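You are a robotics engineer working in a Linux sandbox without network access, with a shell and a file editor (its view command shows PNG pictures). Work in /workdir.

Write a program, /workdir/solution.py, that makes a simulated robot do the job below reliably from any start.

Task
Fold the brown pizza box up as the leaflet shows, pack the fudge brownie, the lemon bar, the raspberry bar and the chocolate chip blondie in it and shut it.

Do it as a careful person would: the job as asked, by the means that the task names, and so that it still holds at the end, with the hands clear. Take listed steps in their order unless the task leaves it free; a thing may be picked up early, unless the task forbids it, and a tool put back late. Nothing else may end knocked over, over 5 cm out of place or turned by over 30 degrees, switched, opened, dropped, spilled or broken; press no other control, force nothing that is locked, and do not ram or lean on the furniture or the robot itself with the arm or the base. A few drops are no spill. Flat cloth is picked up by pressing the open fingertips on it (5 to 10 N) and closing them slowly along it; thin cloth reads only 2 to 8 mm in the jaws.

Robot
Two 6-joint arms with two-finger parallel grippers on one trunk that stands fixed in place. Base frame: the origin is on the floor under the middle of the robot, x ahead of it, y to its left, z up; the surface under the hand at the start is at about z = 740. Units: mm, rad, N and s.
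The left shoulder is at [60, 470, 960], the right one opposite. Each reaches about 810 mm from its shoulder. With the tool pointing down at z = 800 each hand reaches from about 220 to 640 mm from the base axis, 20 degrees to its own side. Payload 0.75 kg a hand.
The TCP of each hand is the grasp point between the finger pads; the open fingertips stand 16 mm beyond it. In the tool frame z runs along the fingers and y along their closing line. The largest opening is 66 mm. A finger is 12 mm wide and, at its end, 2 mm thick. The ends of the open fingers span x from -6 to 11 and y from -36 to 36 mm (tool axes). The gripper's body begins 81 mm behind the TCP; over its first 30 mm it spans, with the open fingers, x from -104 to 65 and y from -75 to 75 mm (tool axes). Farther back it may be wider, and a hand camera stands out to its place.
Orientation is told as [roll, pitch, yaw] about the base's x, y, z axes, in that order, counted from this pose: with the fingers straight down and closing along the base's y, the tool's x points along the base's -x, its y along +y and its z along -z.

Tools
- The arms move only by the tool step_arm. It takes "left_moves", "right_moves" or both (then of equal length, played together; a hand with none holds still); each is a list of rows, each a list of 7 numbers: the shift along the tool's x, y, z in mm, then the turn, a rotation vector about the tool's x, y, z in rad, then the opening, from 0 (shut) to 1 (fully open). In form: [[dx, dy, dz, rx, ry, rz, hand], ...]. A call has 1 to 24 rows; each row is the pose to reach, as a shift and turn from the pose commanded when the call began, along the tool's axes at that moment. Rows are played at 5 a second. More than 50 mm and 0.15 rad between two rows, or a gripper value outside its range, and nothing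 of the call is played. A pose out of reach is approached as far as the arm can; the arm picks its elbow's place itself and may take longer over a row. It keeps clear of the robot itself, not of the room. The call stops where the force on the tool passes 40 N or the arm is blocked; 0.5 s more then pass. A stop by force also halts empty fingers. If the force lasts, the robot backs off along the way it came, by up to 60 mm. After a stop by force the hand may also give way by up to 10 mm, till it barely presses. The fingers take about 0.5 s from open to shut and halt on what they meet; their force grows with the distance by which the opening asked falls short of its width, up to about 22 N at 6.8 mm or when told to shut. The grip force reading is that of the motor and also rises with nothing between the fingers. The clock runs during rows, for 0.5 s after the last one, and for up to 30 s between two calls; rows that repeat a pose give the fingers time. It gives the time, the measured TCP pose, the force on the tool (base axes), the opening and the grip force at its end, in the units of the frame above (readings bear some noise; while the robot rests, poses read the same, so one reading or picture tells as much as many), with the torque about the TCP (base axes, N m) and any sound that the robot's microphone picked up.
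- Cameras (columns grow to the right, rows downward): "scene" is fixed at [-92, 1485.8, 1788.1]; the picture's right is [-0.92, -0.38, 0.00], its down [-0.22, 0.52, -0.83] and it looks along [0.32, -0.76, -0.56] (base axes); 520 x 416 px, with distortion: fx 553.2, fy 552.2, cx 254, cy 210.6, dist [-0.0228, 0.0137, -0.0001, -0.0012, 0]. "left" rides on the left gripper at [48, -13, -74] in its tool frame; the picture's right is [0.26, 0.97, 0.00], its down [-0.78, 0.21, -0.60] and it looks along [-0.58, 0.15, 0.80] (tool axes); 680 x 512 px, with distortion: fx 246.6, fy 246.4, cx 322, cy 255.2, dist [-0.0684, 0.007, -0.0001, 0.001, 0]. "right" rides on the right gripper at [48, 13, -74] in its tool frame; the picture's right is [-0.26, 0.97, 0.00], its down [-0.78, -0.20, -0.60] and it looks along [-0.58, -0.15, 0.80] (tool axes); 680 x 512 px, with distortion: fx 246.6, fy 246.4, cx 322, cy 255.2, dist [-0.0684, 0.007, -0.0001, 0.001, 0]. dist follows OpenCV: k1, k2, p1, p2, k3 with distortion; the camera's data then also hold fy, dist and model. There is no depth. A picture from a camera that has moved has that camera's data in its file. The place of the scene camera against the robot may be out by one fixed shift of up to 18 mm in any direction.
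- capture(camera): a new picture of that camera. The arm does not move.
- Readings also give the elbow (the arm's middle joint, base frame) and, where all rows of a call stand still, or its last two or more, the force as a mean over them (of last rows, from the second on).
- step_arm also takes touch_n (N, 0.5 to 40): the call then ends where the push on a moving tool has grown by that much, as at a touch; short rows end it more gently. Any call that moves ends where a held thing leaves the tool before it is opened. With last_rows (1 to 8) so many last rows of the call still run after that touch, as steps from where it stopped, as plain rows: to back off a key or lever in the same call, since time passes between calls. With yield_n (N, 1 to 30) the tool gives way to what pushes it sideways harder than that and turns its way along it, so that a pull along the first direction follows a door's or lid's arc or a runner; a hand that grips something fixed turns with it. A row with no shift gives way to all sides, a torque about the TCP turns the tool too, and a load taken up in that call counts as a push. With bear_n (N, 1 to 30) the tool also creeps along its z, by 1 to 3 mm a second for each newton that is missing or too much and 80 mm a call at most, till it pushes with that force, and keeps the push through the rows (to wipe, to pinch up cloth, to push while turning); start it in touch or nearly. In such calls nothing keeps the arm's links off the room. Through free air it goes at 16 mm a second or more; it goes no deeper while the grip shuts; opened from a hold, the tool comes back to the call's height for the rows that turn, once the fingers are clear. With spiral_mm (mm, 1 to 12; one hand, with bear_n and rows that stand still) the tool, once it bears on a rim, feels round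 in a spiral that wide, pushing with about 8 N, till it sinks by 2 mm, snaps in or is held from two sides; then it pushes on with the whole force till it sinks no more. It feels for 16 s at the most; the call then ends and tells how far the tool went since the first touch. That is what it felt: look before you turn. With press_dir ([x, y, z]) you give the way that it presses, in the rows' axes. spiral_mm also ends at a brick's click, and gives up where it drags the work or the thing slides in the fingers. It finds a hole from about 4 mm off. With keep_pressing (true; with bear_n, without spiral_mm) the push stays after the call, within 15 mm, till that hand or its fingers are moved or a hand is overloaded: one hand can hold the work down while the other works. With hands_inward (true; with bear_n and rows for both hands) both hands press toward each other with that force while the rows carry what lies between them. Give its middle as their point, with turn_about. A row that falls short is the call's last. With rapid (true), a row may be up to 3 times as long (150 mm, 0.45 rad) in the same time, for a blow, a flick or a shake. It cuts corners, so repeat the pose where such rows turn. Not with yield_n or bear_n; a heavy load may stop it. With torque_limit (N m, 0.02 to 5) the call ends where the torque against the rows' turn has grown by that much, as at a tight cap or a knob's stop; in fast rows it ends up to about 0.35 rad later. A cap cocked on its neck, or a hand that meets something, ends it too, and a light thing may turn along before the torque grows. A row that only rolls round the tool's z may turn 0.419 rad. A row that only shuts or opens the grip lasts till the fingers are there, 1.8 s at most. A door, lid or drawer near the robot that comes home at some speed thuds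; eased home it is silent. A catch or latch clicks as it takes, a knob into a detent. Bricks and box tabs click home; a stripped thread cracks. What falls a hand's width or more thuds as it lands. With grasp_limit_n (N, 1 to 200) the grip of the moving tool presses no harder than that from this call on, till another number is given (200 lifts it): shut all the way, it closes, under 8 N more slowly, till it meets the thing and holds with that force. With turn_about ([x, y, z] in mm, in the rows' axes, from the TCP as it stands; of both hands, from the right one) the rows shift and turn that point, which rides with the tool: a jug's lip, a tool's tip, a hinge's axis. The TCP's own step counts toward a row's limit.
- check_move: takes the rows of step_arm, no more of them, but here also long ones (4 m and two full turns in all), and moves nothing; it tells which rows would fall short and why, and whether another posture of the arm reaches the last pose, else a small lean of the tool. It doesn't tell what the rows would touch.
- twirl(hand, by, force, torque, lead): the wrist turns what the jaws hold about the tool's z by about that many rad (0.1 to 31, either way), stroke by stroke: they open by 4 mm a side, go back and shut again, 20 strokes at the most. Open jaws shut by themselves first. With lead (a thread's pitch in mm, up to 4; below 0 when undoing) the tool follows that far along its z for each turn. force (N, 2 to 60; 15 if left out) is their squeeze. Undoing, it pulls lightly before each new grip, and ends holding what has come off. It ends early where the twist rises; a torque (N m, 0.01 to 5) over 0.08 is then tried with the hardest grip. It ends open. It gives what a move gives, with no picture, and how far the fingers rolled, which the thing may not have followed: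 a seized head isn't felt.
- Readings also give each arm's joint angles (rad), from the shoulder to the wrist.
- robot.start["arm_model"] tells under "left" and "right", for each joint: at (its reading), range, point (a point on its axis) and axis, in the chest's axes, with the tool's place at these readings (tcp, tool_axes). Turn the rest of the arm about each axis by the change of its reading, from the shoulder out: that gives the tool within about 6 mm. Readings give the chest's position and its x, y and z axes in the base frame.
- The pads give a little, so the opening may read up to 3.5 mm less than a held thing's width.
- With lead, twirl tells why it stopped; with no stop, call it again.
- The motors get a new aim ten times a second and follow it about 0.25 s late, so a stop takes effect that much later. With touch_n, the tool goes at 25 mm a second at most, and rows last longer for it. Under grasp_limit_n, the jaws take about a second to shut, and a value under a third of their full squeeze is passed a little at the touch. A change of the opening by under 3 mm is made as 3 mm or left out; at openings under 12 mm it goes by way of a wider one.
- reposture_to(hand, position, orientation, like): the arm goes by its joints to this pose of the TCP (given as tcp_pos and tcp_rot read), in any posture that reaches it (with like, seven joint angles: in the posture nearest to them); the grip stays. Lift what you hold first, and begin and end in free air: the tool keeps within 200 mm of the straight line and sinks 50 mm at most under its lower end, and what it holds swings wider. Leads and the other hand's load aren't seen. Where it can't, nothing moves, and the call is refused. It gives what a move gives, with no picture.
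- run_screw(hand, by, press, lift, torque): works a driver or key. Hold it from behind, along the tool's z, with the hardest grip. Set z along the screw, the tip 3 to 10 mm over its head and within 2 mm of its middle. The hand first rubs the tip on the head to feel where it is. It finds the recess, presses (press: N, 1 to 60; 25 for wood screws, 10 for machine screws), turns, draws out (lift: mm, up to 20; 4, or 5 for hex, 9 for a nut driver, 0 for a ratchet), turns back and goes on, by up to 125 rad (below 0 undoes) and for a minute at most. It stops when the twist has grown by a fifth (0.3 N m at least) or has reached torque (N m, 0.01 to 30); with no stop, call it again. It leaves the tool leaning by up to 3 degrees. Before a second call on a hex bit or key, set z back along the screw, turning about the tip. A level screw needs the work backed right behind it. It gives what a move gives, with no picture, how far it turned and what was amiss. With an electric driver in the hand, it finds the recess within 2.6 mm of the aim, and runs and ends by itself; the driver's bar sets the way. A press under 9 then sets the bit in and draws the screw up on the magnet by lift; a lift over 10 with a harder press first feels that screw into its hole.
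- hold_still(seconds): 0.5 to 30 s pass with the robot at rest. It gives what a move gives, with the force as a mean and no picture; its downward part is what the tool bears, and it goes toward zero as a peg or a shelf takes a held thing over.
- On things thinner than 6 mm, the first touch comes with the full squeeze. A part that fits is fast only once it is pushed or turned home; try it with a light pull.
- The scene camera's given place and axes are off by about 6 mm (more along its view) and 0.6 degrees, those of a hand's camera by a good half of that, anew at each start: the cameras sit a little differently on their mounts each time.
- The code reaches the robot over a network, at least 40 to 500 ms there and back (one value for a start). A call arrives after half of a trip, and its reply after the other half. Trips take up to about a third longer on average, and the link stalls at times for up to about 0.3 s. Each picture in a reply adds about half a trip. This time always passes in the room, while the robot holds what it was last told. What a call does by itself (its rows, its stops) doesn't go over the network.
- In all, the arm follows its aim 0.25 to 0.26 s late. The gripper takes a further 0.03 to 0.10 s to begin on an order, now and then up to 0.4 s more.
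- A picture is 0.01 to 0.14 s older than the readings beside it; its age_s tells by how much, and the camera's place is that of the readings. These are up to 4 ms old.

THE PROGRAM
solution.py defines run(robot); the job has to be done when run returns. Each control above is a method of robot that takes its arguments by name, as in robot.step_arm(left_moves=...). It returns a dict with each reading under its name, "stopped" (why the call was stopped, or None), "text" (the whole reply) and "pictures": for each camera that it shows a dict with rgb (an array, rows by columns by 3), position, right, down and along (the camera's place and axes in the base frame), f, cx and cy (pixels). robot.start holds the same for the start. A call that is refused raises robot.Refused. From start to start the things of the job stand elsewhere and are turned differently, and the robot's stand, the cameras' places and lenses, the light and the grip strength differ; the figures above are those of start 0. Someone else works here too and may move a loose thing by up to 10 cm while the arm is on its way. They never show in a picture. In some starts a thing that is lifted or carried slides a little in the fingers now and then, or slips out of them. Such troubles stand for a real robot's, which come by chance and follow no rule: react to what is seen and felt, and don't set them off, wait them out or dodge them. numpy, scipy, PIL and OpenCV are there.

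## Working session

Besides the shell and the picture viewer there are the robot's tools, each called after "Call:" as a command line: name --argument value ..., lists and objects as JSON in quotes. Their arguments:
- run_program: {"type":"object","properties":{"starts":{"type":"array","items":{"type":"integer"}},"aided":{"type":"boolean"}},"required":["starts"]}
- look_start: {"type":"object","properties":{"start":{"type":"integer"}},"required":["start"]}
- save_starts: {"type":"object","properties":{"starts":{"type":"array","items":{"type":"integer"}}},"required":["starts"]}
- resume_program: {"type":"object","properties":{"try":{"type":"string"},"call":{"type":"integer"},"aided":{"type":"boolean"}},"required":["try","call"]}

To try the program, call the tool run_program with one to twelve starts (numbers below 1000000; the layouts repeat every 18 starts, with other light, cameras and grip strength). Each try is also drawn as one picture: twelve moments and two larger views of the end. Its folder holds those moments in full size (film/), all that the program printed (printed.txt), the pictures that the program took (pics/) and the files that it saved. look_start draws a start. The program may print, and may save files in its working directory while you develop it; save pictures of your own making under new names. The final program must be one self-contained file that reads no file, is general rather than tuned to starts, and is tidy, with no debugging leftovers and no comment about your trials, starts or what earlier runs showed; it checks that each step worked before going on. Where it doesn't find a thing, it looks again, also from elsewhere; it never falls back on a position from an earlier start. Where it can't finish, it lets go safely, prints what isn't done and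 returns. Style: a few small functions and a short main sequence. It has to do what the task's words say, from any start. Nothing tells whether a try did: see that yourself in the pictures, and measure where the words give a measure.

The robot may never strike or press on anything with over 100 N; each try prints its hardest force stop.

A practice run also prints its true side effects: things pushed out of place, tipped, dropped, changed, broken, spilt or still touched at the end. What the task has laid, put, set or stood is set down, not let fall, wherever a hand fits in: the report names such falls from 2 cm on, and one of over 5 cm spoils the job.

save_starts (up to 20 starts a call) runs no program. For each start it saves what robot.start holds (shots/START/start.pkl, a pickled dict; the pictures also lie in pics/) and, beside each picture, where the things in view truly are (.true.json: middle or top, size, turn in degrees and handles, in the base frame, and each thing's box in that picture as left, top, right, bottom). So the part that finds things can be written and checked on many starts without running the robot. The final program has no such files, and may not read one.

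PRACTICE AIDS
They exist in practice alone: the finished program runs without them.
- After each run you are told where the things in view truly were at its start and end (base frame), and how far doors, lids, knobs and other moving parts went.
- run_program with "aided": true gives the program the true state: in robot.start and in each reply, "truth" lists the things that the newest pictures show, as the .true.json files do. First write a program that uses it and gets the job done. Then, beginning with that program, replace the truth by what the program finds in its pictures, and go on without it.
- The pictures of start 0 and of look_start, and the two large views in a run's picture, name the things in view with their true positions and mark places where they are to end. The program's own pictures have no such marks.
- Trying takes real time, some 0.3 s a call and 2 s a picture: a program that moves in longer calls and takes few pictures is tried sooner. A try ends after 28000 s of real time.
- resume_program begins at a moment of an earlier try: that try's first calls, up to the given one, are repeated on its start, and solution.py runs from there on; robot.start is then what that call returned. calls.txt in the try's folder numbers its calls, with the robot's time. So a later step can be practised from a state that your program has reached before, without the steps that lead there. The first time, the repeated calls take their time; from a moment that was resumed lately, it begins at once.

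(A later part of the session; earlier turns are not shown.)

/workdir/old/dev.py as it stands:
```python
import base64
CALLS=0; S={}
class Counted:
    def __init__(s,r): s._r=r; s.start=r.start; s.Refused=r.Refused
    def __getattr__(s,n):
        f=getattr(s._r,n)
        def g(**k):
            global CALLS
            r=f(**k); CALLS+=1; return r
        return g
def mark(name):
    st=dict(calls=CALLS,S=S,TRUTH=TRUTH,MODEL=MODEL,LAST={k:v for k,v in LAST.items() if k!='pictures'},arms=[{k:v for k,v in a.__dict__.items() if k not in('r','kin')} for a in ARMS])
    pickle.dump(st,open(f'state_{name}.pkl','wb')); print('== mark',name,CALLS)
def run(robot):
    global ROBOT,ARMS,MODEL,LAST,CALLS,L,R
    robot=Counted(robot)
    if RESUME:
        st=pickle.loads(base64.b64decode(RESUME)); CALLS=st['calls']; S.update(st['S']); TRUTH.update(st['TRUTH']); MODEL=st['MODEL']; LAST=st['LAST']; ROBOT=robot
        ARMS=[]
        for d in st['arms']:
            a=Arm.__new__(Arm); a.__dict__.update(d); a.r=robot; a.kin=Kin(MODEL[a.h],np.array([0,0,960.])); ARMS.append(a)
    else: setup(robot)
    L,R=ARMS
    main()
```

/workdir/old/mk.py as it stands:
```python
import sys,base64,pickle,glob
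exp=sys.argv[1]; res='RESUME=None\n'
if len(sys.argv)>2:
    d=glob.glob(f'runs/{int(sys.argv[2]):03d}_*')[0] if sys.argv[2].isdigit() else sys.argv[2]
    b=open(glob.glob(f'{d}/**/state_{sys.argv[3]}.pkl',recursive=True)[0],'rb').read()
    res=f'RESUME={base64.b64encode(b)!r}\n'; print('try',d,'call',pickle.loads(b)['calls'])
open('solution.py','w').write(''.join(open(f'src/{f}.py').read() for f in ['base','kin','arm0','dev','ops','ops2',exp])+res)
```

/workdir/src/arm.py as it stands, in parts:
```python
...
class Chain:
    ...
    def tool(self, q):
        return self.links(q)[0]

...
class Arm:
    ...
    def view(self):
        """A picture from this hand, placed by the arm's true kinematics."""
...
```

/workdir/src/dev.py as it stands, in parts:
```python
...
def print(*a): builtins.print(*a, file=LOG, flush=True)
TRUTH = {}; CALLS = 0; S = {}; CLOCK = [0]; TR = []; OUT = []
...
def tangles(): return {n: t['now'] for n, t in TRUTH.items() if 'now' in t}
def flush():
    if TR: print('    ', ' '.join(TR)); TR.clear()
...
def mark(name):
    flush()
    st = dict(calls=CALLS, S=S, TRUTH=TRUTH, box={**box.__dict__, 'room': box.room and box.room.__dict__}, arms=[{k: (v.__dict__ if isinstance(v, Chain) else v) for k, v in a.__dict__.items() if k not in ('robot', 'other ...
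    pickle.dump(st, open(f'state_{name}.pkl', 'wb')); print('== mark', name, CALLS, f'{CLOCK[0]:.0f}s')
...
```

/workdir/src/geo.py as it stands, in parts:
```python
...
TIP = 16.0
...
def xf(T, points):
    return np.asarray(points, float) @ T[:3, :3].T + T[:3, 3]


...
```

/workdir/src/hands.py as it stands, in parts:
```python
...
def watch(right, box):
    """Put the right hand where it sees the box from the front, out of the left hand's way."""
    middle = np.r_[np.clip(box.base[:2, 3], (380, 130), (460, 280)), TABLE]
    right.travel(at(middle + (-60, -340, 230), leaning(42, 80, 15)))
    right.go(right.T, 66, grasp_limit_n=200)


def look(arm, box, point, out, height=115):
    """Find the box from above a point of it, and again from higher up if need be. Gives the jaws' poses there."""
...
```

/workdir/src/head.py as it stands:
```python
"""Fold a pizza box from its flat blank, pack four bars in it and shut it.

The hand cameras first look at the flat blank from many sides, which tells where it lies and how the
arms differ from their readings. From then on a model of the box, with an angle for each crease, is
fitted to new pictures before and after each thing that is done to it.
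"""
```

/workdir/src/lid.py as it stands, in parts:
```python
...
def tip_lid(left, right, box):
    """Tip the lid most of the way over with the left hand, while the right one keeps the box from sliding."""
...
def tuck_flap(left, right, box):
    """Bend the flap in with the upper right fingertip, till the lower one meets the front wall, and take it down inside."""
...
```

```bash
cd /workdir; cat src/lid.py; cat src/arm.py
```

```text
# ---------------------------------------------------------------- the back wall and the lid
PIN = leaning(70, 60)
PINNED = np.array([-91.4, -35, 54.5])


def lid_point(back, lid, along, flap=0, on_flap=0):
    """A point just off the outside of the lid, or of its flap, for these crease angles."""
    last = back + lid + flap
    return np.r_[0, along_chain(96.7, [(53, back), (along, back + lid), (on_flap, last), (1.5, last - 90)])]


def pitched(tilt):
    """Tool axes with the fingers one above the other, leaning toward the lid, or the front for a tilt below 0."""
    return axes([0, sin(tilt), -cos(tilt)], Y)


def lid_needs(left, right):
    return [(right, PINNED, PIN[:, 2]), (right, (0, -76, 52), pitched(52)[:, 2]), (right, (0, -88, 72), pitched(66)[:, 2]),
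            (left, (-30, 240, 20), -Z), (left, (40, -40, 10), -Z)]


def pin_wall(right, box):
    """Hold the box down by the top of its left wall, with the side of the shut fingers."""
    def over(height):
        return box.base @ at(PINNED + height * Z, PIN, (15, 0, 0))

    right.go(right.T, 0)
    right.travel(over(70) @ pose(-40 * Z))
    right.go(over(8), step=14)
    right.go(over(0), step=3)
    for weight in (8, 15, 18):
        right.press([(over(-1), 0)] * 3, -weight * Z, (15, 0, 0))
    trace(right, 'pin')  #D


def lift_by_wing(left, box):
    """Lift the lid by its left wing, which breaks the back crease."""
    def holding(back, height=0):
        point = along_chain(96.7, [(143, back), (29, back + 90)])
        return box.base @ at([-85.6, *point] + height * Z, turn(X, back / 2) @ axes(-Z, X), (0, 0, 8))

    left.go(left.T, 40)
    left.travel(holding(0, 80))
    left.go(holding(0), step=12)
    left.go(holding(0), 0, rest=6, grasp_limit_n=8)
    left.follow([(holding(back), 0) for back in steps(0, 72, 18)])
    trace(left, 'lifted')  #D
    left.robot.hold_still(seconds=10)
    left.follow([(holding(back), 0) for back in steps(72, 36, 9)])
    left.go(left.T, 26, rest=2)
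    left.go(left.T @ pose(-80 * Z), step=14)
    box.expect('back', 22, 12)
    box.expect('lid', 0, 3)


def push_lid(left, box):
    """Push the lid's far edge over till the back wall stands and the lid's crease gives."""
    def behind(back, lid):
        edge = lid_point(back, lid, 183)
        return box.base @ at(edge + (0, max(9, 2.5 - 22 * cos(back + lid) / sin(back + lid)), -22), pitched(0))

    def sweep(*keys):
        for start, end in zip(keys, keys[1:]):
            left.follow([(behind(*key), 0) for key in steps(start, end, 14)])
            trace(left, f'b{end[0]}')  #D

    first = box['back'], box['lid']
    ready = pose(45 * box.base[:3, 1]) @ behind(*first)
    left.rise(TABLE + 300 - left.T[2, 3], 0, 40)
    left.travel(pose((TABLE + 300 - ready[2, 3]) * Z) @ ready)
    left.go(ready)
    sweep(first, (60, 4), (90, 10), (90, 38))
    left.robot.hold_still(seconds=10)
    sweep((90, 38), (80, 15), (32, 10))
    left.rise(150)
    box.expect('back', 42, 10)
    box.expect('lid', 17, 8)


def raise_lid(left, right, box):
    """Fold the back wall and the lid up as far as they stay by themselves."""
    for _ in range(3):
        make_room(left, box, lid_needs(left, right))
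        look(left, box, [-40, 120, 0], -X, 150)
        pin_wall(right, box)
        if box['back'] < 15:
            lift_by_wing(left, box)
            look(left, box, [0, 130, 0], -X, 230)
        if box['back'] > 15:
            push_lid(left, box)
        let_up(right)
        watch(right, box)
        look(left, box, [0, 0, 0], -Y, 240)
        if box['back'] > 29:
            return
    raise Trouble('the back wall does not stay up')


def astride(box, back, lid):
    """The left jaws over the lid's crease, one fingertip on the lid and the other behind the back wall."""
    tilt = np.interp(back + lid, (60, 118, 140, 156, 170, 180), (58, 50, 44, 36, 27, 22))
    return box.base @ at(lid_point(back, lid, 50), pitched(-tilt), (0, -30.5, TIP)), 57


def prongs(box, y, z, before=44, below=53):
    """The right jaws from the front, the upper fingertip at (y, z) and the lower one so far before and below it."""
    tilt, gap = heading((before, below)), np.hypot(before, below) - 3
    return box.base @ at([0, y, z], pitched(tilt), (2, gap / 2 + 3, TIP)), gap


def poke(box, y, z):
    """The shut right fingers from the front."""
    return box.base @ at([0, y, z], pitched(52)), 0


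def tip_lid(left, right, box):
    """Tip the lid most of the way over with the left hand, while the right one keeps the box from sliding."""
    right.travel(poke(box, -150, 110)[0])
    right.go(*poke(box, -125, 42))
    right.go(*poke(box, -101, 42), step=8)
    away, first = box.base[:3, 1], (box['back'], box['lid'])
    start, gap = astride(box, *first)
    left.rise(TABLE + 320 - left.T[2, 3], gap, 40)
    left.travel(pose(box.point(0, 330, 320), start[:3, :3]))
    left.go(pose(100 * away + 70 * Z) @ start, step=30)
    left.go(pose(15 * away) @ start, step=14)
    keys = [first, *[(back, max(lid, first[1])) for back, lid in ((70, 22), (90, 28), (90, 50), (90, 66))]]
    for start, end in zip(keys, keys[1:]):
        left.follow([astride(box, *key) for key in steps(start, end, 8)])
        trace(left, f'l{end[1]:.0f}')  #D


def tuck_flap(left, right, box):
    """Bend the flap in with the upper right fingertip, till the lower one meets the front wall, and take it down inside."""
    away, slope = box.base[:3, 1], np.clip(box['flap'], 42, 60)

    def on_flap(lid, flap=slope):
        return lid_point(90, lid, 182, flap, 26)[1:]

    right.go(*poke(box, -150, 60), step=14)
    right.go(*prongs(box, *on_flap(49) + (-70, 0)))
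    right.go(*prongs(box, *on_flap(49)), step=14)
    right.follow([prongs(box, *on_flap(lid)) for lid in steps(49, 68, 10)])
    trace(right, 'caught')  #D
    right.follow([prongs(box, *on_flap(68, flap), *apart) for flap, *apart in steps((slope, 44, 53), (85, 21, 48), 5)])
    trace(right, 'bent')  #D
    left.load(-7 * away)
    right.load(11 * away)
    play({right: [prongs(box, y, 96, 21, 48) for y in steps(-84, -74, 5)], left: [astride(box, 90, 68)] * 5})
    trace(right, 'in')  #D
    keys = np.repeat(steps((68, -74, 96, 21, 48), (83, -78.5, 63, 16.5, 19), 7), 2, 0)
    play({right: [prongs(box, *key[1:]) for key in keys], left: [astride(box, 90, key[0]) for key in keys]})
    trace(right, 'down')  #D
    left.load()
    right.load()
    play({right: [prongs(box, y, 64, 16.5, 19) for y in steps(-82, -110, 7)],
          left: [astride(box, 90, lid) for lid in steps(84, 90, 7)]})
    trace(right, 'off')  #D


def press_lid(left, right, box):
    """Press the lid's front home and hold it there till the creases have set."""
    right.go(*poke(box, -135, 125))
    right.go(*poke(box, -72, 110))
    right.go(*poke(box, -72, 56), step=6)
    right.press([poke(box, -72, 51)] * 3, -3 * Z)
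    trace(right, 'press')  #D
    right.robot.hold_still(seconds=25)
    left.go(left.T @ pose(-50 * Z), 66, step=6)
    left.rise(190)
    right.load()
    right.go(*poke(box, -72, 64), step=2)
    trace(right, 'eased')  #D
    right.go(*poke(box, -150, 160))


def close_box(left, right, box):
    """Shut the lid, and see that it stays shut with its flap inside."""
    for _ in range(4):
        make_room(left, box, lid_needs(left, right)[1:])
        watch(right, box)
        look(left, box, [0, 0, 0], -Y, 240)
        mark('ready')  #D
        tip_lid(left, right, box)
        tuck_flap(left, right, box)
        press_lid(left, right, box)
        watch(right, box)
        left.robot.hold_still(seconds=10)
        for name, angle, spread in (('back', 85, 12), ('lid', 80, 30), ('flap', 80, 15)):
            box.expect(name, angle, spread)
        look(left, box, [0, 0, 0], -Y, 240)
        if box['back'] + box['lid'] > 174:
            return
    raise Trouble('the lid does not stay shut')


def fold_lid_flaps(left, right, box):
    """Crease the lid's wings and flap while it still lies flat; the flap less, so that it will wedge the lid shut."""
    for side in ('right', 'left'):
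        crease(left, box, side + ' wing', 45, 85, 152)
    crease(left, box, 'flap', 46, 45, 112)


# ---------------------------------------------------------------- the arms
JOINTS = [0, 1, 3, 4, 5, 6]
# Likely size of an arm's errors: base (6), joint zeros (6), link lengths (15), camera mount (6).
ARM_ERROR = np.r_[[3.8] * 3, [0.33] * 3, 0.45, 0.35, 0.25, 1.5, 1.6, 1.9, [0.4] * 15, [2.8] * 3, [0.25] * 3]


class Chain:
    """An arm's kinematics, with given errors."""

    def __init__(self, model, chest, error=np.zeros(33)):
        base = pose(chest) @ nudged(error[:6])
        shifts = np.cumsum(np.r_[0, 0, 0, error[12:27]].reshape(6, 3), 0)
        self.axis = unit(np.array(model['axis'])[JOINTS]) @ base[:3, :3].T
        self.point = xf(base, np.array(model['point'])[JOINTS] + shifts)
        self.zero = np.array(model['at'])[JOINTS] - np.radians(error[6:12])
        self.limits = np.array(model['range'])[JOINTS].T
        self.home = base @ pose(model['tcp'] + shifts[-1], nearest_rotation(np.array(model['tool_axes']).T))
        self.camera_error = nudged(error[27:])

    def links(self, q):
        """The tool's pose, and each joint's axis with a point on it."""
        turns = Rot.from_rotvec(self.axis * (q - self.zero)[:, None]).as_matrix()
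        R, t, lines = np.eye(3), np.zeros(3), []
        for axis, point, turned in zip(self.axis, self.point, turns):
            lines.append((R @ axis, R @ point + t))
            t, R = t + R @ (point - turned @ point), R @ turned
        return (pose(t, R) @ self.home, *np.swapaxes(lines, 0, 1))

    def tool(self, q):
        return self.links(q)[0]

    def torques(self, q, force, point):
        """Joint torques (N m) to hold the arm up, and to exert a force at a point of the tool."""
        T, axis, on = self.links(q)
        masses = [(on[2], 2), (on[4], 5), (xf(T, -120 * Z), 6)]
        weight = sum((axis * np.cross(p - on, -9.81 * Z)).sum(1) * (np.arange(6) < n) for p, n in masses)
        return weight / 1000, (axis * np.cross(xf(T, point) - on, force)).sum(1) / 1000

    def solve(self, T, q):
        """The joint angles for a pose, starting from q; None if it is out of reach."""
        for _ in range(40):
            now, axis, on = self.links(q)
            miss = np.r_[T[:3, 3] - now[:3, 3], 200 * rotvec(T[:3, :3] @ now[:3, :3].T)]
            if norm(miss) < 0.02:
                break
            J = np.c_[np.cross(axis, now[:3, 3] - on), 200 * axis].T
            step = np.linalg.solve(J.T @ J + 4 * np.eye(6), J.T @ miss)
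            q = np.clip(q + step * min(1, 0.4 / abs(step).max()), *self.limits)
        return q if norm(miss) < 0.5 else None


class Arm:
    """Moves one hand to true poses, leading the command by what friction, weight and load take."""

    def __init__(self, robot, hand):
        self.robot, self.hand, self.other, self.clicks = robot, hand, None, 0
        self.model = robot.start['arm_model'][hand], robot.start['chest position']
        self.told = self.true = Chain(*self.model)
        self.mount = inv(self.told.home) @ camera_pose(robot.start['pictures'][hand])
        self.note(robot.start)
        self.q, self.lean, self.opening = self.q_read, np.zeros(6), self.gap
        self.force_asked, self.force_point, self.force_trim = np.zeros(3), np.zeros(3), 0
        self.command = self.aim()

    def note(self, reply):
        def read(name):
            return np.array(reply[f'{self.hand}_{name}'])

        self.reading = pose(read('tcp_pos'), Rot.from_euler('xyz', read('tcp_rot')).as_matrix() @ DOWN)
        joints = read('joint angles')[JOINTS]
        solved = self.told.solve(self.reading, joints)
        self.q_read = joints if solved is None else solved
        self.force, self.moment = read('contact_force'), read('moment')
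        self.gap, self.squeeze = float(read('finger_gap')), float(read('grasp_force'))
        self.clicks += reply.get('text', '').count('click')

    @property
    def T(self):
        return self.true.tool(self.q)

    def away(self, point):
        """The heading from the shoulder to a point."""
        return heading(point - self.true.point[1])

    def strain(self, tips, pointing):
        """How awkward it is to have the fingertips there: too far out, too near in, or the wrist too straight."""
        wrist = tips - 216 * pointing - self.true.point[1]
        out = norm(wrist[:, :2], axis=1)
        slope = np.arctan2(wrist[:, 2], out) - np.arccos(np.minimum(norm(wrist, axis=1) / 606, 1))
        forearm = np.c_[wrist[:, :2] * (np.cos(slope) / out)[:, None], np.sin(slope)]
        bend = np.degrees(np.arccos(np.clip((forearm * pointing).sum(1), -1, 1)))
        far = np.hypot(out - 302, wrist[:, 2] - 47) - 268
        near = np.maximum(310 - norm((tips - self.true.point[1])[:, :2], axis=1), 280 - tips[:, 0])
        near = np.maximum(near, 270 - tips[:, 0] + 216 * pointing[:, 0] * (pointing[:, 2] > -0.6))
        return (np.array([far / 8, near / 10, (26 - bend) / 5]).clip(0) ** 2).sum(0)

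    def aim(self, pushing=True):
        weight, load = self.told.torques(self.q, self.force_asked * pushing, self.force_point)
        friction = [3, 7.7, 5, 3.3, 4.5, 3.5] + abs(weight - load) * [0, 1.1, 0.7, 0, 0, 0]
        lead = [0, -2.2, -0.6, 0, 0, 0] - weight * [0, 2, 1.1, 10, 5.7, 0] + load * [5, 5.6, 3, 11, 7, 30]
        return self.told.tool(self.q + (lead + self.lean * friction) / 1000)

    def halt(self):
        """Take it that the robot now holds the hand where it is, with no push."""
        self.q, self.lean = self.q_read, np.zeros(6)
        self.command = self.aim(pushing=False)

    def line(self, T, opening=None, step=20):
        """A straight path from where the hand is, as (pose, opening in mm) for each row."""
        start, opening = self.T, self.opening if opening is None else opening
        move = offset(inv(start) @ T)
        rows = int(max(norm(move[:3]) / step, norm(move[3:]) / 7)) + 1
        return [(between(start, T, (i + 1) / rows), opening) for i in range(rows)]

    def joints_for(self, poses):
        """The joint angles for poses in a row; None if one is out of reach."""
        joints = [self.q]
        for T in poses:
            joints.append(self.true.solve(T, joints[-1]))
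            if joints[-1] is None:
                return None
        return joints[1:]

    def commands(self, path):
        joints, commands, last = self.joints_for([T for T, _ in path]), [], self.command
        if not joints:
            raise Trouble(f'the {self.hand} hand cannot reach {path[-1][0][:3, 3].round()}')
        for q, (_, opening) in zip(joints, path):
            self.lean, self.q, self.opening = np.clip(self.lean + (q - self.q) / 0.002, -1, 1), q, opening
            aim = self.aim()
            move = offset(inv(last) @ aim)
            rows = int(max(norm(move[:3]) / 48, norm(move[3:]) / 8.3)) + 1
            commands += [(between(last, aim, (i + 1) / rows), opening) for i in range(rows)]
            last = aim
        return commands

    def rows(self, commands):
        moves = [(inv(self.command) @ T, opening) for T, opening in commands]
        self.command = commands[-1][0]
        return [np.r_[T[:3, 3], rotvec(T[:3, :3]), np.clip(opening / 66, 0, 1)].tolist() for T, opening in moves]

    def follow(self, path, **options):
        return play({self: path}, **options)

    def go(self, T, opening=None, step=20, rest=0, **options):
        path = self.line(T, opening, step)
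        return self.follow(path + path[-1:] * rest, **options)

    def load(self, force=(0, 0, 0), point=(0, 0, TIP)):
        """From the next move on, exert this force at this point of the tool."""
        self.force_asked, self.force_point = np.array(force, float), point
        self.force_trim *= any(force)

    def press(self, path, force, point=(0, 0, TIP), **options):
        """Follow a path while pushing; the downward push is trimmed by what is felt."""
        self.load(force + self.force_trim * Z, point)
        reply = self.follow(path, **options)
        if not reply['stopped']:
            self.force_trim += np.clip(0.7 * (force[2] + self.force[2]), -5, 5)
        return reply

    def posture(self, T):
        """The joint angles with the least twisted wrist for a pose; None if it is out of reach."""
        swing = np.radians(self.away(T[:3, 3])) * self.true.axis[0, 2]
        seeds = [np.array([swing, 0.5, 1, roll, bend, -roll]) for roll in (0, -1.2, 1.2) for bend in (0.8, -0.6)]
        found = [q for q in (self.true.solve(T, seed) for seed in [self.q] + seeds) if q is not None]
        return min(found, key=lambda q: abs(q[3]) + abs(q[5]) + 0.1 * abs(q - self.q).sum(), default=None)

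    def travel(self, T, tries=3):
        """Go by the joints through free air; this also puts the robot's aim in step with ours."""
        q, before = self.posture(T), (self.lean, self.q, self.command)
        if q is None or not tries:
            raise Trouble(f'the {self.hand} hand cannot reach {T[:3, 3].round()}')
        self.load()
        self.lean, self.q = np.clip(self.lean + (q - self.q) / 0.002, -1, 1), q
        self.command = self.aim()
        angles = Rot.from_matrix(self.command[:3, :3] @ DOWN).as_euler('xyz')
        try:
            take_in([self], self.robot.reposture_to(hand=self.hand, position=self.command[:3, 3].tolist(),
                                                    orientation=angles.tolist(), like=np.insert(q, 2, 0).tolist()))
        except self.robot.Refused:
            print('   refused travel', self.hand, T[:3, 3])  #D
            self.lean, self.q, self.command = before
            self.rise(35)
            self.travel(T, tries - 1)

    def drawn_in(self, T):
        """The pose, shifted level toward the shoulder if it is too far out for its height."""
        wrist = xf(T, -200 * Z) - self.true.point[1]
        spare = np.sqrt(592 ** 2 - wrist[2] ** 2) / norm(wrist[:2]) - 1
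        return pose(min(spare, 0) * wrist * (1, 1, 0)) @ T

    def rise(self, height=75, opening=None, step=14):
        self.load()
        self.go(self.drawn_in(pose(height * Z) @ self.T), opening, step)

    def view(self):
        """A picture from this hand, placed by the arm's true kinematics."""
        view = View(self.robot.capture(camera=self.hand)['pictures'][self.hand], self.hand)
        told = pose(self.reading[:3, 3], view.T[:3, :3] @ self.mount[:3, :3].T)
        q = self.told.solve(told, self.q_read)
        view.q = self.q_read if q is None else q
        view.T = self.camera(self.true, view.q)
        return view

    def camera(self, chain, q):
        return chain.tool(q) @ self.mount @ chain.camera_error


def take_in(moved, reply):
    """Note a reply's readings; a stop leaves both arms aiming at where they are."""
    for arm in (moved[0], moved[0].other):
        arm.note(reply)
        if reply['stopped'] or f'{arm.hand} hand out of reach' in reply['text']:
            meant = arm.q
            arm.halt()
            arm.q = arm.q if arm in moved else meant
    extras(reply)  #D


def play(paths, **options):
    """Play the arms' paths together, up to a stop."""
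    commands = {arm: arm.commands(path) for arm, path in paths.items()}
    count = max(map(len, commands.values()))
    for first in range(0, count, 24):
        rows = {f'{arm.hand}_moves': arm.rows((list_ + list_[-1:] * count)[first:min(first + 24, count)])
                for arm, list_ in commands.items()}
        reply = next(iter(paths)).robot.step_arm(**rows, **options)
        take_in(list(paths), reply)
        if reply['stopped']:
            break
    return reply
```

Call:
resume_program --try "107_start24" --call 1240 --aided true

```text
start 24: the program ran to its end; ended at 2145 s after 46 calls; force stops 5, the hardest at 52 N; side effects: none; picture: runs/110_start24/film.png
truly, at the start (base frame, mm): brown pizza box middle [442.0, 93.0, 741.0], turned -19.0 degrees; fudge brownie middle [680.0, -244.0, 754.0], turned 89.0 degrees; brown pizza box inside top [442.0, 94.0, 743.0], turned -19.0 degrees; lemon bar middle [686.0, -169.0, 754.0], turned 87.0 degrees; raspberry bar middle [570.0, -236.0, 754.0], turned 85.0 degrees; chocolate chip blondie middle [576.0, -161.0, 754.0], turned 83.0 degrees; brown pizza box left front ear middle [290.0, 15.0, 741.0], turned to -0.0 degrees (shut 90.0, open 0.0); brown pizza box left side middle [330.0, 131.0, 741.0], turned to 0.0 degrees (shut 90.0, open 0.0); brown pizza box inner wall middle [383.0, -80.0, 741.0], turned to -0.0 degrees (shut 90.0, open 0.0); brown pizza box wall top middle [392.0, -52.0, 741.0], turned to -0.0 degrees (shut 90.0, open 0.0); brown pizza box front wall middle [402.0, -24.0, 741.0], turned to -0.0 degrees (shut 90.0, open 0.0); brown pizza box left back ear middle [369.0, 247.0, 741.0], turned to 0.0 degrees (shut 90.0, open 0.0); brown pizza box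 right front ear middle [514.0, -61.0, 741.0], turned to -0.0 degrees (shut 90.0, open 0.0); brown pizza box back wall middle [481.0, 209.0, 741.0], turned to -0.0 degrees (shut 90.0, open 0.0); air vent middle [410.0, -395.0, 751.0], turned -90.0 degrees; brown pizza box right side middle [553.0, 55.0, 741.0], turned to 0.0 degrees (shut 90.0, open 0.0)
truly, at the end (base frame, mm): brown pizza box middle [478.0, 158.0, 741.0], turned 0.0 degrees; brown pizza box lid flap middle [478.0, 88.0, 901.0], turned to 23.2 degrees (shut 90.0, open 0.0); brown pizza box lid middle [478.0, 185.0, 846.0], turned to 62.6 degrees (shut 90.0, open 0.0); brown pizza box left lid wing middle [390.0, 170.0, 830.0], turned to 87.2 degrees (shut 90.0, open 0.0); brown pizza box right lid wing middle [565.0, 171.0, 830.0], turned to 89.5 degrees (shut 90.0, open 0.0); brown pizza box front wall middle [478.0, 62.0, 768.0], turned to 89.5 degrees (shut 90.0, open 0.0); brown pizza box inner wall middle [478.0, 69.0, 769.0], turned to 96.5 degrees (shut 90.0, open 0.0); brown pizza box left side middle [386.0, 158.0, 768.0], turned to 89.2 degrees (shut 90.0, open 0.0); brown pizza box back wall middle [478.0, 258.0, 768.0], turned to 83.2 degrees (shut 90.0, open 0.0); box leaflet middle [767.0, 177.0, 873.0], turned -104.0 degrees; small baking sheet middle [628.0, -203.0, 746.0], turned 86.0 degrees; air vent middle [410.0, -395.0, 751.0], turned -90.0 degrees; bottle collar middle [500.0, -395.0, 752.0], turned -90.0 degrees
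truly, parts that move: brown pizza box left front ear turns from 90 (shut) to 0 (open) degrees: -0 at the start, -36 to 145.2 on the way, 89.6 at the end; brown pizza box left side turns from 90 (shut) to 0 (open) degrees: 0 at the start, 0 to 148.6 on the way, 89.2 at the end; brown pizza box inner wall turns from 90 (shut) to 0 (open) degrees: -0 at the start, -0 to 143.9 on the way, 96.5 at the end; brown pizza box wall top turns from 90 (shut) to 0 (open) degrees: -0 at the start, -0 to 86.3 on the way, 82.7 at the end; brown pizza box front wall turns from 90 (shut) to 0 (open) degrees: -0 at the start, -0.6 to 95.7 on the way, 89.5 at the end; brown pizza box left back ear turns from 90 (shut) to 0 (open) degrees: 0 at the start, -35.9 to 143.1 on the way, 89.1 at the end; brown pizza box right front ear turns from 90 (shut) to 0 (open) degrees: -0 at the start, -32.7 to 133.1 on the way, 89.6 at the end; brown pizza box back wall turns from 90 (shut) to 0 (open) degrees: -0 at the start, -1.9 to 90.5 on the way, 83.2 at the end
```

```bash
cd /workdir; ls runs | tail -3; ls runs/110*; find runs/110* -name log.txt | xargs cat | cut -c1-330; cat runs/110*/printed.txt | tail
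```

```text
109_start23
109_start33
110_start24
calls.txt
film
film.png
log.txt
look_1245.pkl
look_1279.pkl
pics
printed.txt
solution.py
state_ready.pkl
{'left front ear': 89.6, 'left': 88.9, 'front': 89.5, 'top': 83.2, 'inner': 95.9, 'left wing': 85.1, 'lid': 16.7, 'flap': 52.8, 'left back ear': 84.4, 'back': 35.0, 'right wing': 90.2, 'right back ear': 84.2, 'right': 88.8, 'right front ear': 89.6}
1245 2008s  [474 168] -1 sh0.87 err [1.1 1.5] -0.4 to90(83) in90(96)
== mark ready 1245 2008s
     l22[g57 F-2 li20,lbe88,ba69,rbe88] l28[g57 F-1 li25,lbe90,ba90,rbe90] l50[g57 F0 li44] l66[g57 F0 li60] caught[g66 F2 lw87,li69,fl57] bent[g49 F2 li73,fl79,ba87] in[g49 F3 li61,fl116,ba90] down[g22 F2 li69,fl124] off<3,-5,1,0>[g22 F-4 li80,fl70,ba86] press[g0 F7 li90,fl17] eased[g0 F-1 fl21]
1279 2103s  [477 160] 1 sh0.85 err [0.4 0.2] 0.1 to90(83) in90(96) ba83 li63 fl28(23) lbe82(89)
{'left front ear': 89.6, 'left': 89.2, 'front': 89.5, 'top': 82.7, 'inner': 96.5, 'left wing': 87.2, 'lid': 62.6, 'flap': 23.2, 'left back ear': 89.1, 'back': 83.2, 'right wing': 89.5, 'right back ear': 89.1, 'right': 89.2, 'right front ear': 89.6}
free [-0.8 -1.3  1.1]
   ! 1284 ['stopped in row 13 (right hand): the force on the tool passed its limit at 43 N ; ']
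stopped in row 13 (right hand): the force on the tool passed its limit at 43 N (the readings are from after the stop); the commanded pose is now the measured one [-1.9  0.4  1.8]
after [-0.3 -0.3 -1. ]
```

View /workdir/runs/110_start24/film.png

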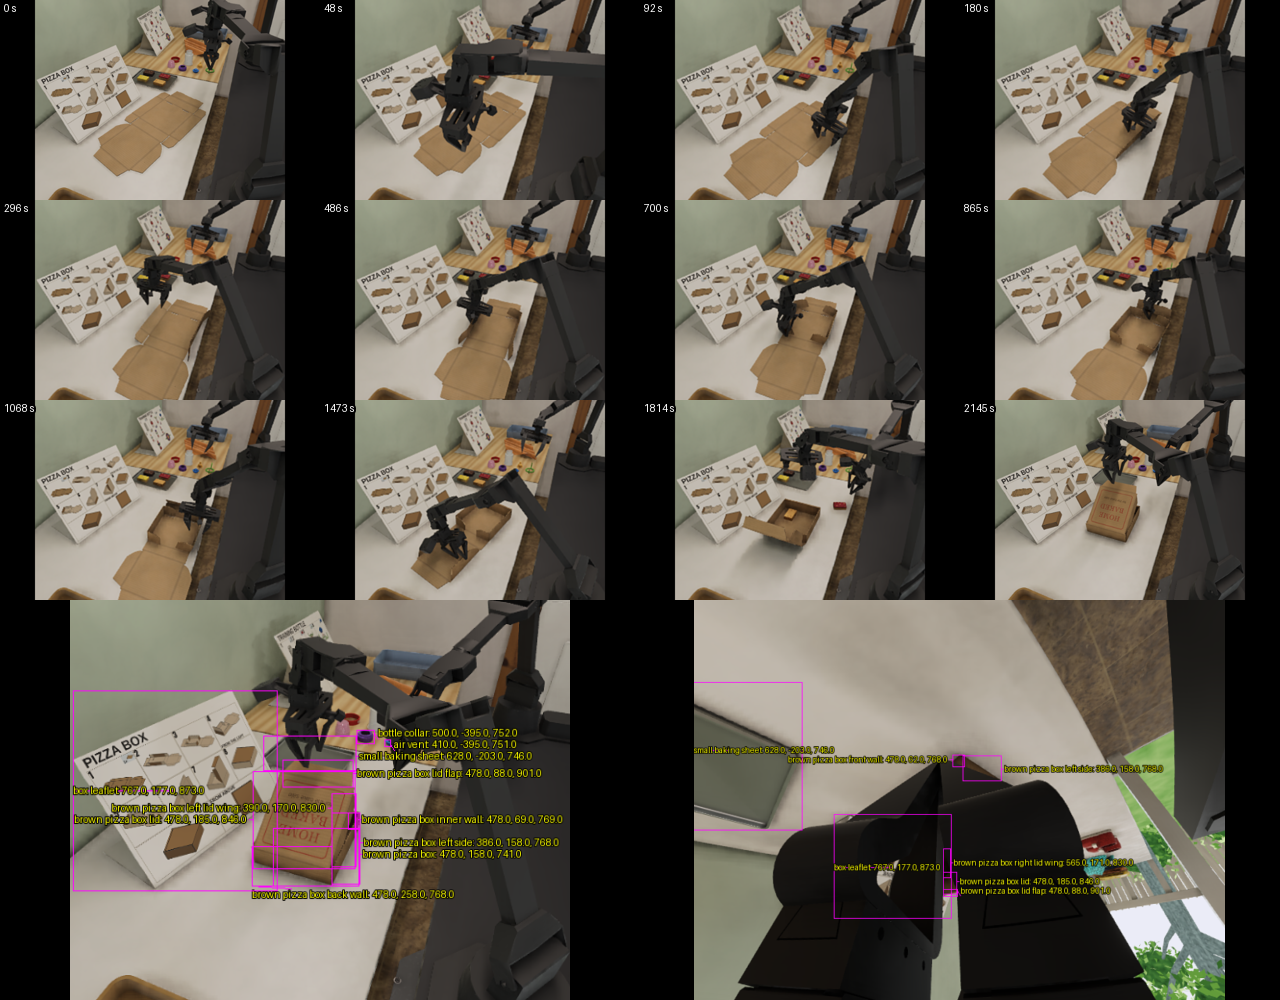

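```bash
cd /workdir; ls runs/110_start24/pics | grep png | tail -40; tail -50 runs/110_start24/calls.txt | cut -c1-200; cat src/dev.py
```

```text
1310_left.png
1314_left.png
1315_right.png
1349_left.png
1350_right.png
1353_left.png
1237 1998.8 s capture
1238 2000.4 s reposture_to
1239 2001.1 s step_arm
1240 2001.2 s capture
1241 2002.9 s reposture_to
1242 2003.7 s step_arm
1243 2008.2 s step_arm
1244 2008.2 s capture
1245 2008.4 s capture
1246 2010.8 s reposture_to
1247 2012.2 s step_arm
1248 2013.5 s step_arm
1249 2014.7 s step_arm
1250 2016.7 s reposture_to
1251 2018.7 s step_arm
1252 2020.9 s step_arm
1253 2023.1 s step_arm
1254 2025.3 s step_arm
1255 2027.5 s step_arm
1256 2029.6 s step_arm
1257 2031.0 s step_arm
1258 2032.6 s step_arm
1259 2034.3 s step_arm
1260 2036.9 s step_arm
1261 2038.5 s step_arm
1262 2040.1 s step_arm
1263 2044.0 s step_arm
1264 2045.9 s step_arm
1265 2047.3 s step_arm
1266 2048.7 s step_arm
1267 2051.0 s step_arm
1268 2052.2 s step_arm
1269 2077.7 s hold_still
1270 2080.1 s step_arm
1271 2083.5 s step_arm
1272 2085.5 s step_arm
1273 2087.4 s step_arm
1274 2089.5 s reposture_to
1275 2090.7 s step_arm
1276 2101.2 s hold_still
1277 2102.7 s step_arm
1278 2102.7 s capture
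1279 2102.9 s capture
1280 2135.0 s hold_still
1281 2135.0 s capture
1282 2137.2 s reposture_to
1283 2138.6 s step_arm
1284 2141.7 s step_arm
1285 2142.7 s step_arm
1286 2145.0 s step_arm
import pickle, base64, time
np.set_printoptions(precision=1, suppress=True, linewidth=220)
import builtins
LOG = open('log.txt', 'w')
def print(*a): builtins.print(*a, file=LOG, flush=True)
TRUTH = {}; CALLS = 0; S = {}; CLOCK = [0]; TR = []; OUT = []
TN = {'front wall': 'front', 'wall top': 'top', 'inner wall': 'inner', 'back wall': 'back', 'lid': 'lid', 'lid flap': 'flap', 'left side': 'left', 'right side': 'right'}
class Counted:
    def __init__(s, r): s._r = r; s.start = r.start; s.Refused = r.Refused
    def __getattr__(s, n):
        f = getattr(s._r, n)
        def g(**k):
            global CALLS
            r = f(**k); CALLS += 1; CLOCK[0] = r.get('time_s', CLOCK[0])
            for t in r.get('truth', []):
                m = t['name'].replace('brown pizza box', '').strip() or 'box'; TRUTH[TN.get(m, m.replace('lid wing', 'wing'))] = t
            return r
        return g
def short(n): return ''.join(w[0] for w in n.split()) if ' ' in n else n[:2]
def extras(r):
    e = [l for l in r['text'].split('\n') if not l.startswith(('left_', 'right_', 'time_s', 'chest', 'left joints', 'right joints', 'stops so far', 'hardest press')) and l]
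    if e: flush(); print('   !', CALLS, str(e).replace('the commanded pose is now the measured one', '').replace('(the readings are from after the stop)', '').replace('approached as far as the arm can', '')[:200])
    if 'out of reach' in r['text']:
        OUT.append(1)
        if len(OUT) > 12: raise Trouble('too many out of reach')
def tangles(): return {n: t['now'] for n, t in TRUTH.items() if 'now' in t}
def flush():
    if TR: print('    ', ' '.join(TR)); TR.clear()
def trace(arm, tag):
    a = tangles(); old = S.get('ta', {}); S['ta'] = a
    b = TRUTH.get('box'); p = np.r_[b['centre'][:2], b['yaw'], b['tilt']] if b else np.zeros(4); o = S.get('tp', p); S['tp'] = p
    if norm(p - o) > 3: tag += '<' + ','.join(f'{v:.0f}' for v in p - o) + '>'
    TR.append(f"{tag}[g{arm.gap:.0f} F{arm.force[2]:.0f} " + ','.join(f'{short(n)}{v:.0f}' for n, v in a.items() if abs(v - old.get(n, 0)) > 1.5) + ']')
def compare(box, views, tag=''):
    flush(); b = TRUTH.get('box'); a = tangles(); S['ta'] = a
    if b: S['tp'] = np.r_[b['centre'][:2], b['yaw'], b['tilt']]
    S['looks'] = S.get('looks', 0) + 1
    pickle.dump(dict(calls=CALLS, T=[(v.camera, v.T) for v in views], before=getattr(box, 'before', None), after=(box.base, box.angles, box.spread), truth=(b, a), gauge=S.get('gauge')), open(f'look_{CALLS:04d}.pkl', 'wb'))
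    err = ''
    if b:
        G = S.get('gauge', np.eye(4)) @ box.base; err = f"err {G[:2, 3] - b['centre'][:2]} {heading(G[:3, 0]) - b['yaw']:.1f}" + (f" TILT{b['tilt']}" if b['tilt'] else '')
    print(f'{CALLS} {CLOCK[0]:.0f}s {tag}', box.base[:2, 3].round().astype(int), f'{box.yaw:.0f} sh{box.share:.2f}{box.alt}', err,
          ' '.join(f"{short(n)}{v:.0f}" + (f'({a[n]:.0f})' if n in a and abs(a[n] - v) > 2.5 else '') for n, v in zip(BLANK.names, box.angles) if (abs(v) > 2 or abs(a.get(n, 0)) > 2) and (box.spread[BLANK.names.index(n)] > 0.3 or abs(a.get(n, v) - v) > 4)))
def gauge(box):
    b = TRUTH.get('box')
    if b: S['gauge'] = on_table(*b['centre'][:2], b['yaw']) @ inv(box.base); print('gauge', offset(inv(box.base) @ S['gauge'] @ box.base))
def mark(name):
    flush()
    st = dict(calls=CALLS, S=S, TRUTH=TRUTH, box={**box.__dict__, 'room': box.room and box.room.__dict__}, arms=[{k: (v.__dict__ if isinstance(v, Chain) else v) for k, v in a.__dict__.items() if k not in ('robot', 'other')} for a in (L, R)])
    pickle.dump(st, open(f'state_{name}.pkl', 'wb')); print('== mark', name, CALLS, f'{CLOCK[0]:.0f}s')
def run(robot):
    global CALLS, L, R, box
    robot = Counted(robot); box = Box()
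    if RESUME:
        st = pickle.loads(base64.b64decode(RESUME)); CALLS = st['calls']; S.update(st['S']); TRUTH.update(st['TRUTH']); box.__dict__.update(st['box']); A = []
        if box.room: d = box.room; box.room = Room.__new__(Room); box.room.__dict__.update(d)
        for d in st['arms']:
            a = Arm.__new__(Arm); a.clicks = 0; a.__dict__.update(d); a.robot = robot; A.append(a)
            for k in ('told', 'true'): c = Chain.__new__(Chain); c.__dict__.update(d[k]); setattr(a, k, c)
        L, R = A
    else: L, R = Arm(robot, 'left'), Arm(robot, 'right')
    L.other, R.other = R, L
    try: main()
    except Trouble as t: flush(); print('TROUBLE', t)
    flush()
def bar_seen(name, middle, yaw, rough, share):
    t = TRUTH.get(name); G = S.get('gauge', np.eye(4)); p = xf(G, middle)
    TR.append(f"{name.split()[-2][:3]}({middle[0]:.0f},{middle[1]:.0f},{yaw:.0f} {rough:.2f}/{share:.2f}" + (f" e{p[0] - t['centre'][0]:.0f},{p[1] - t['centre'][1]:.0f},{(yaw - t['yaw']) % 180 - 90:.0f} z{t['centre'][2]:.0f})" if t else ')'))
```

```bash
cd /workdir; cat > src/e2.py <<'E'
PATIENCE = 1
trace0 = trace
def trace(arm, tag):
    if tag in ('caught', 'bent', 'in', 'down', 'off', 'l66'):
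        v = R.view(); Image.fromarray(v.rgb.astype(np.uint8)).save(f'z_{CALLS}_{tag}.png')
        T = inv(box.base) @ R.true.tool(R.q_read); TL = inv(box.base) @ L.true.tool(L.q_read)
        flush(); print(tag, 'upper', xf(T, np.array([2, R.gap / 2 + 3, TIP])), 'lower', xf(T, np.array([2, -R.gap / 2, TIP])), 'L', xf(TL, np.array([0, -30.5, TIP])), 'F', R.force, L.force,
                       'box', xf(inv(S['gauge'] @ box.base), np.array(TRUTH['box']['centre'])))
    trace0(arm, tag)
def main():
    print(tangles())
    watch(R, box)
    look(L, box, [0, 0, 0], -Y, 240)
    mark('ready')
    tip_lid(L, R, box); tuck_flap(L, R, box)
E
grep -n "import" src/head.py; sed -n 1,40p src/view.py; cat mk.py
```

```text
# ---------------------------------------------------------------- pictures
BLANK = Blank()
FINGERS = [np.array([(-2, -0.42), (-0.27, -0.35), (-0.26, -0.2), (-0.73, 0.75), (-1.3, 1.5), (-2, 1.5)]),
           np.array([(0.33, -0.2), (1.05, 0.13), (2, 0.2), (2, 1.5), (0.7, 1.5), (0.35, 0.8), (0.22, -0.08)])]


def camera_pose(picture):
    return pose(picture['position'], nearest_rotation(np.c_[picture['right'], picture['down'], picture['along']]))


class View:
    """One picture, freed of its distortion, as maps of what matters for finding card."""

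    def __init__(self, picture, camera):
        self.camera = camera
        self.K = np.array([[picture['f'], 0, picture['cx']], [0, picture['f'], picture['cy']], [0, 0, 1.]])
        lens = self.K + np.diag([0, picture['fy'] - picture['f'], 0])
        self.rgb = cv2.undistort(picture['rgb'].astype(np.float32), lens, np.array(picture['dist']), None, self.K)
        self.T = camera_pose(picture)
        pale = (self.rgb.min(2) > 0.72 * self.rgb.max(2)) & (self.rgb[..., 1] > 110)
        self.rgb /= np.median(self.rgb[pale], 0)
        logs = np.log(cv2.GaussianBlur(self.rgb, (0, 0), 0.8) + 0.04)
        self.warm, self.grey, self.blue = logs[..., 0] - logs[..., 2], logs[..., 1], self.rgb[..., 2]
        hue = (logs[..., 0] - logs[..., 1]) / np.maximum(self.warm, 0.05)
        self.card = np.clip((self.warm - 0.2) / 0.2, 0, 1) * (abs(hue - 0.38) < 0.2)
        hidden = cv2.morphologyEx((self.rgb.max(2) < 0.22).astype(np.uint8), cv2.MORPH_OPEN, np.ones((7, 7)))
        for outline in FINGERS if camera != 'scene' else []:
            corners = outline * [1 if camera == 'left' else -1, 1] * self.K[0, 0] + self.K[:2, 2]
            cv2.fillPoly(hidden, [corners.astype(np.int32)], 1)
        self.clear = 1. - cv2.dilate(hidden, np.ones((7, 7)), borderValue=1)
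        self.vote = ((self.card - (self.warm < 0.2)) * self.clear)[::2, ::2]

    def pixels(self, points):
        seen = (points - self.T[:3, 3]) @ self.T[:3, :3]
        return seen[..., :2] / np.maximum(seen[..., 2:], 1) * self.K[0, 0] + self.K[:2, 2]

    def rays(self, pixels):
        flat = (pixels - self.K[:2, 2]) / self.K[0, 0]
        return flat @ self.T[:3, :2].T + self.T[:3, 2]

import sys,base64,pickle,glob,os
PARTS=['geo','blank','view','arm','box','survey','room','hands','front','lid','bars','job']
src=''.join(open(f'src/{f}.py').read() for f in PARTS if os.path.exists(f'src/{f}.py'))
if sys.argv[1]=='final':
    open('solution.py','w').write(open('src/head.py').read()+''.join(l for l in src.splitlines(True) if not l.rstrip().endswith('#D')).rstrip()+'\n'); sys.exit()
res='RESUME=None\n'
if len(sys.argv)>2:
    d=glob.glob(f'runs/{int(sys.argv[2]):03d}_*')[0] if sys.argv[2].isdigit() else glob.glob('runs/'+sys.argv[2]+'*')[0]
    b=open(glob.glob(f'{d}/**/state_{sys.argv[3]}.pkl',recursive=True)[0],'rb').read()
    res=f'RESUME={base64.b64encode(b)!r}\n'; print('try',d,'call',pickle.loads(b)['calls'])
open('solution.py','w').write(src+open('src/dev.py').read()+open(f'src/{sys.argv[1]}.py').read()+res)
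```

```bash
cd /workdir; sed -i "s|v = R.view(); Image.*|R.view(); R.robot.capture(camera='scene')|" src/e2.py; python mk.py e2 107_start24 pack_bars; python dry.py 2>&1 | tail -3
```

```text
try runs/107_start24 call 1240
mark ready 0
```

Call:
resume_program --try "107_start24" --call 1240 --aided true

```text
start 24: the program ran to its end; ended at 2047 s after 36 calls; force stops 4, the hardest at 52 N; side effects: bake box lid is still touched; picture: runs/111_start24/film.png
truly, at the start (base frame, mm): brown pizza box middle [442.0, 93.0, 741.0], turned -19.0 degrees; fudge brownie middle [680.0, -244.0, 754.0], turned 89.0 degrees; brown pizza box inside top [442.0, 94.0, 743.0], turned -19.0 degrees; lemon bar middle [686.0, -169.0, 754.0], turned 87.0 degrees; raspberry bar middle [570.0, -236.0, 754.0], turned 85.0 degrees; chocolate chip blondie middle [576.0, -161.0, 754.0], turned 83.0 degrees; brown pizza box left front ear middle [290.0, 15.0, 741.0], turned to -0.0 degrees (shut 90.0, open 0.0); brown pizza box left side middle [330.0, 131.0, 741.0], turned to 0.0 degrees (shut 90.0, open 0.0); brown pizza box inner wall middle [383.0, -80.0, 741.0], turned to -0.0 degrees (shut 90.0, open 0.0); brown pizza box wall top middle [392.0, -52.0, 741.0], turned to -0.0 degrees (shut 90.0, open 0.0); brown pizza box front wall middle [402.0, -24.0, 741.0], turned to -0.0 degrees (shut 90.0, open 0.0); brown pizza box left back ear middle [369.0, 247.0, 741.0], turned to 0.0 degrees (shut 90.0, open 0.0); brown pizza box right front ear middle [514.0, -61.0, 741.0], turned to -0.0 degrees (shut 90.0, open 0.0); brown pizza box back wall middle [481.0, 209.0, 741.0], turned to -0.0 degrees (shut 90.0, open 0.0); air vent middle [410.0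, -395.0, 751.0], turned -90.0 degrees; brown pizza box right side middle [553.0, 55.0, 741.0], turned to 0.0 degrees (shut 90.0, open 0.0)
truly, at the end (base frame, mm): brown pizza box middle [475.0, 160.0, 741.0], turned -1.0 degrees; fudge brownie middle [440.0, 197.0, 753.0], turned -1.0 degrees; brown pizza box inside top [475.0, 162.0, 743.0], turned -1.0 degrees; lemon bar middle [511.0, 198.0, 753.0], turned 0.0 degrees; raspberry bar middle [440.0, 121.0, 753.0], turned 0.0 degrees; chocolate chip blondie middle [513.0, 120.0, 753.0], turned -1.0 degrees; brown pizza box wall top middle [474.0, 67.0, 795.0], turned to 82.7 degrees (shut 90.0, open 0.0); brown pizza box back wall middle [477.0, 258.0, 768.0], turned to 87.3 degrees (shut 90.0, open 0.0); brown pizza box lid flap middle [474.0, 75.0, 785.0], turned to 89.9 degrees (shut 90.0, open 0.0); brown pizza box front wall middle [474.0, 63.0, 768.0], turned to 89.5 degrees (shut 90.0, open 0.0); brown pizza box inner wall middle [474.0, 70.0, 769.0], turned to 96.5 degrees (shut 90.0, open 0.0); brown pizza box right back ear middle [539.0, 253.0, 769.0], turned to 89.4 degrees (shut 90.0, open 0.0); brown pizza box left back ear middle [414.0, 254.0, 769.0], turned to 89.4 degrees (shut 90.0, open 0.0); brown pizza box lid middle [475.0, 168.0, 801.0], turned to 88.9 degrees (shut 90.0, open 0.0); brown pizza box left front ear middle [411.0, 68.0, 769.0], turned to 89.6 degrees (shut 90.0, open 0.0); brown pizza box left lid wing middle [387.0, 164.0, 780.0], turned to 87.8 degrees (shut 90.0, open 0.0)
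truly, parts that move: brown pizza box left front ear turns from 90 (shut) to 0 (open) degrees: -0 at the start, -36 to 145.2 on the way, 89.6 at the end; brown pizza box left side turns from 90 (shut) to 0 (open) degrees: 0 at the start, 0 to 148.6 on the way, 88.9 at the end; brown pizza box inner wall turns from 90 (shut) to 0 (open) degrees: -0 at the start, -0 to 143.9 on the way, 96.5 at the end; brown pizza box wall top turns from 90 (shut) to 0 (open) degrees: -0 at the start, -0 to 86.3 on the way, 82.7 at the end; brown pizza box front wall turns from 90 (shut) to 0 (open) degrees: -0 at the start, -0.6 to 95.7 on the way, 89.5 at the end; brown pizza box left back ear turns from 90 (shut) to 0 (open) degrees: 0 at the start, -35.9 to 143.1 on the way, 89.4 at the end; brown pizza box right front ear turns from 90 (shut) to 0 (open) degrees: -0 at the start, -32.7 to 133.1 on the way, 89.6 at the end; brown pizza box back wall turns from 90 (shut) to 0 (open) degrees: -0 at the start, -1.9 to 90.5 on the way, 87.3 at the end
```

```bash
cd /workdir; cat runs/111*/log.txt | cut -c1-330; ls runs/111*/pics
```

```text
{'left front ear': 89.6, 'left': 88.9, 'front': 89.5, 'top': 83.2, 'inner': 95.9, 'left wing': 85.1, 'lid': 16.7, 'flap': 52.8, 'left back ear': 84.4, 'back': 35.0, 'right wing': 90.2, 'right back ear': 84.2, 'right': 88.8, 'right front ear': 89.6}
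1245 2008s  [474 168] -1 sh0.86 err [0.9 1.3] -0.4 to90(83) in90(96)
== mark ready 1245 2008s
     l22[g57 F-2 li20,lbe88,ba70,rbe88] l28[g57 F-2 li25,ba90,rbe90] l50[g57 F1 li44]
l66 upper [ -1.8 -99.   43.7] lower [  -1.8 -100.8   41.3] L [ 2.7 52.4 80.4] F [-1.3 -2.7  1.1] [-0.1  2.1 -0.3] box [ 0.1 -1.3  1.1]
     l66[g57 F-0 li60]
caught upper [  0.9 -94.  110.1] lower [   0.6 -137.9   56.9] L [ 4.  50.7 82.6] F [0.4 0.  1.8] [ 0.6  0.1 -1.5] box [ 0.1 -3.3  1.1]
     caught[g66 F2 lw87,li69,fl57]
bent upper [  1.8 -86.4 100. ] lower [   2.  -107.8   52.3] L [ 4.2 51.  82.8] F [-1.5 -3.8  2.5] [-0.3  2.   0.3] box [ 0.1 -2.3  1.1]
     bent[g49 F2 li73,fl80,ba87]
in upper [ -2.1 -68.7 105.9] lower [ -1.8 -88.7  57.8] L [ 3.4 48.3 81.7] F [-3.3 -8.9  4. ] [-1.3  5.4 -0.7] box [ 0.1 -1.3  1.1]
     in[g49 F4 li61,fl117,ba90]
down upper [ -6.9 -68.3  73.2] lower [ -6.8 -83.9  54.4] L [ 3.7 41.7 74. ] F [-3.2 -5.2  2.9] [-7.3  6.4  8. ] box [ 0.1 -3.3  1.1]
     down[g21 F3 li71,fl128]
off upper [  -0.5 -110.2   62.4] lower [  -0.6 -126.8   43.4] L [ 2.6 43.9 59.8] F [ 4.7  4.4 -2.2] [-1.4 -1.1  5. ] box [ 0.2 -6.3  1.1]
     off[g22 F-2 li89,fl90,ba87]
1310_left.json
1310_left.png
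1314_left.json
1314_left.png
1315_right.json
1315_right.png
1328_right.json
1328_right.png
1329_scene.json
1329_scene.png
1334_right.json
1334_right.png
1335_scene.json
1335_scene.png
1337_right.json
1337_right.png
1338_scene.json
1338_scene.png
1340_right.json
1340_right.png
1341_scene.json
1341_scene.png
1343_right.json
1343_right.png
1344_scene.json
1344_scene.png
1346_right.json
1346_right.png
1347_scene.json
1347_scene.png
```

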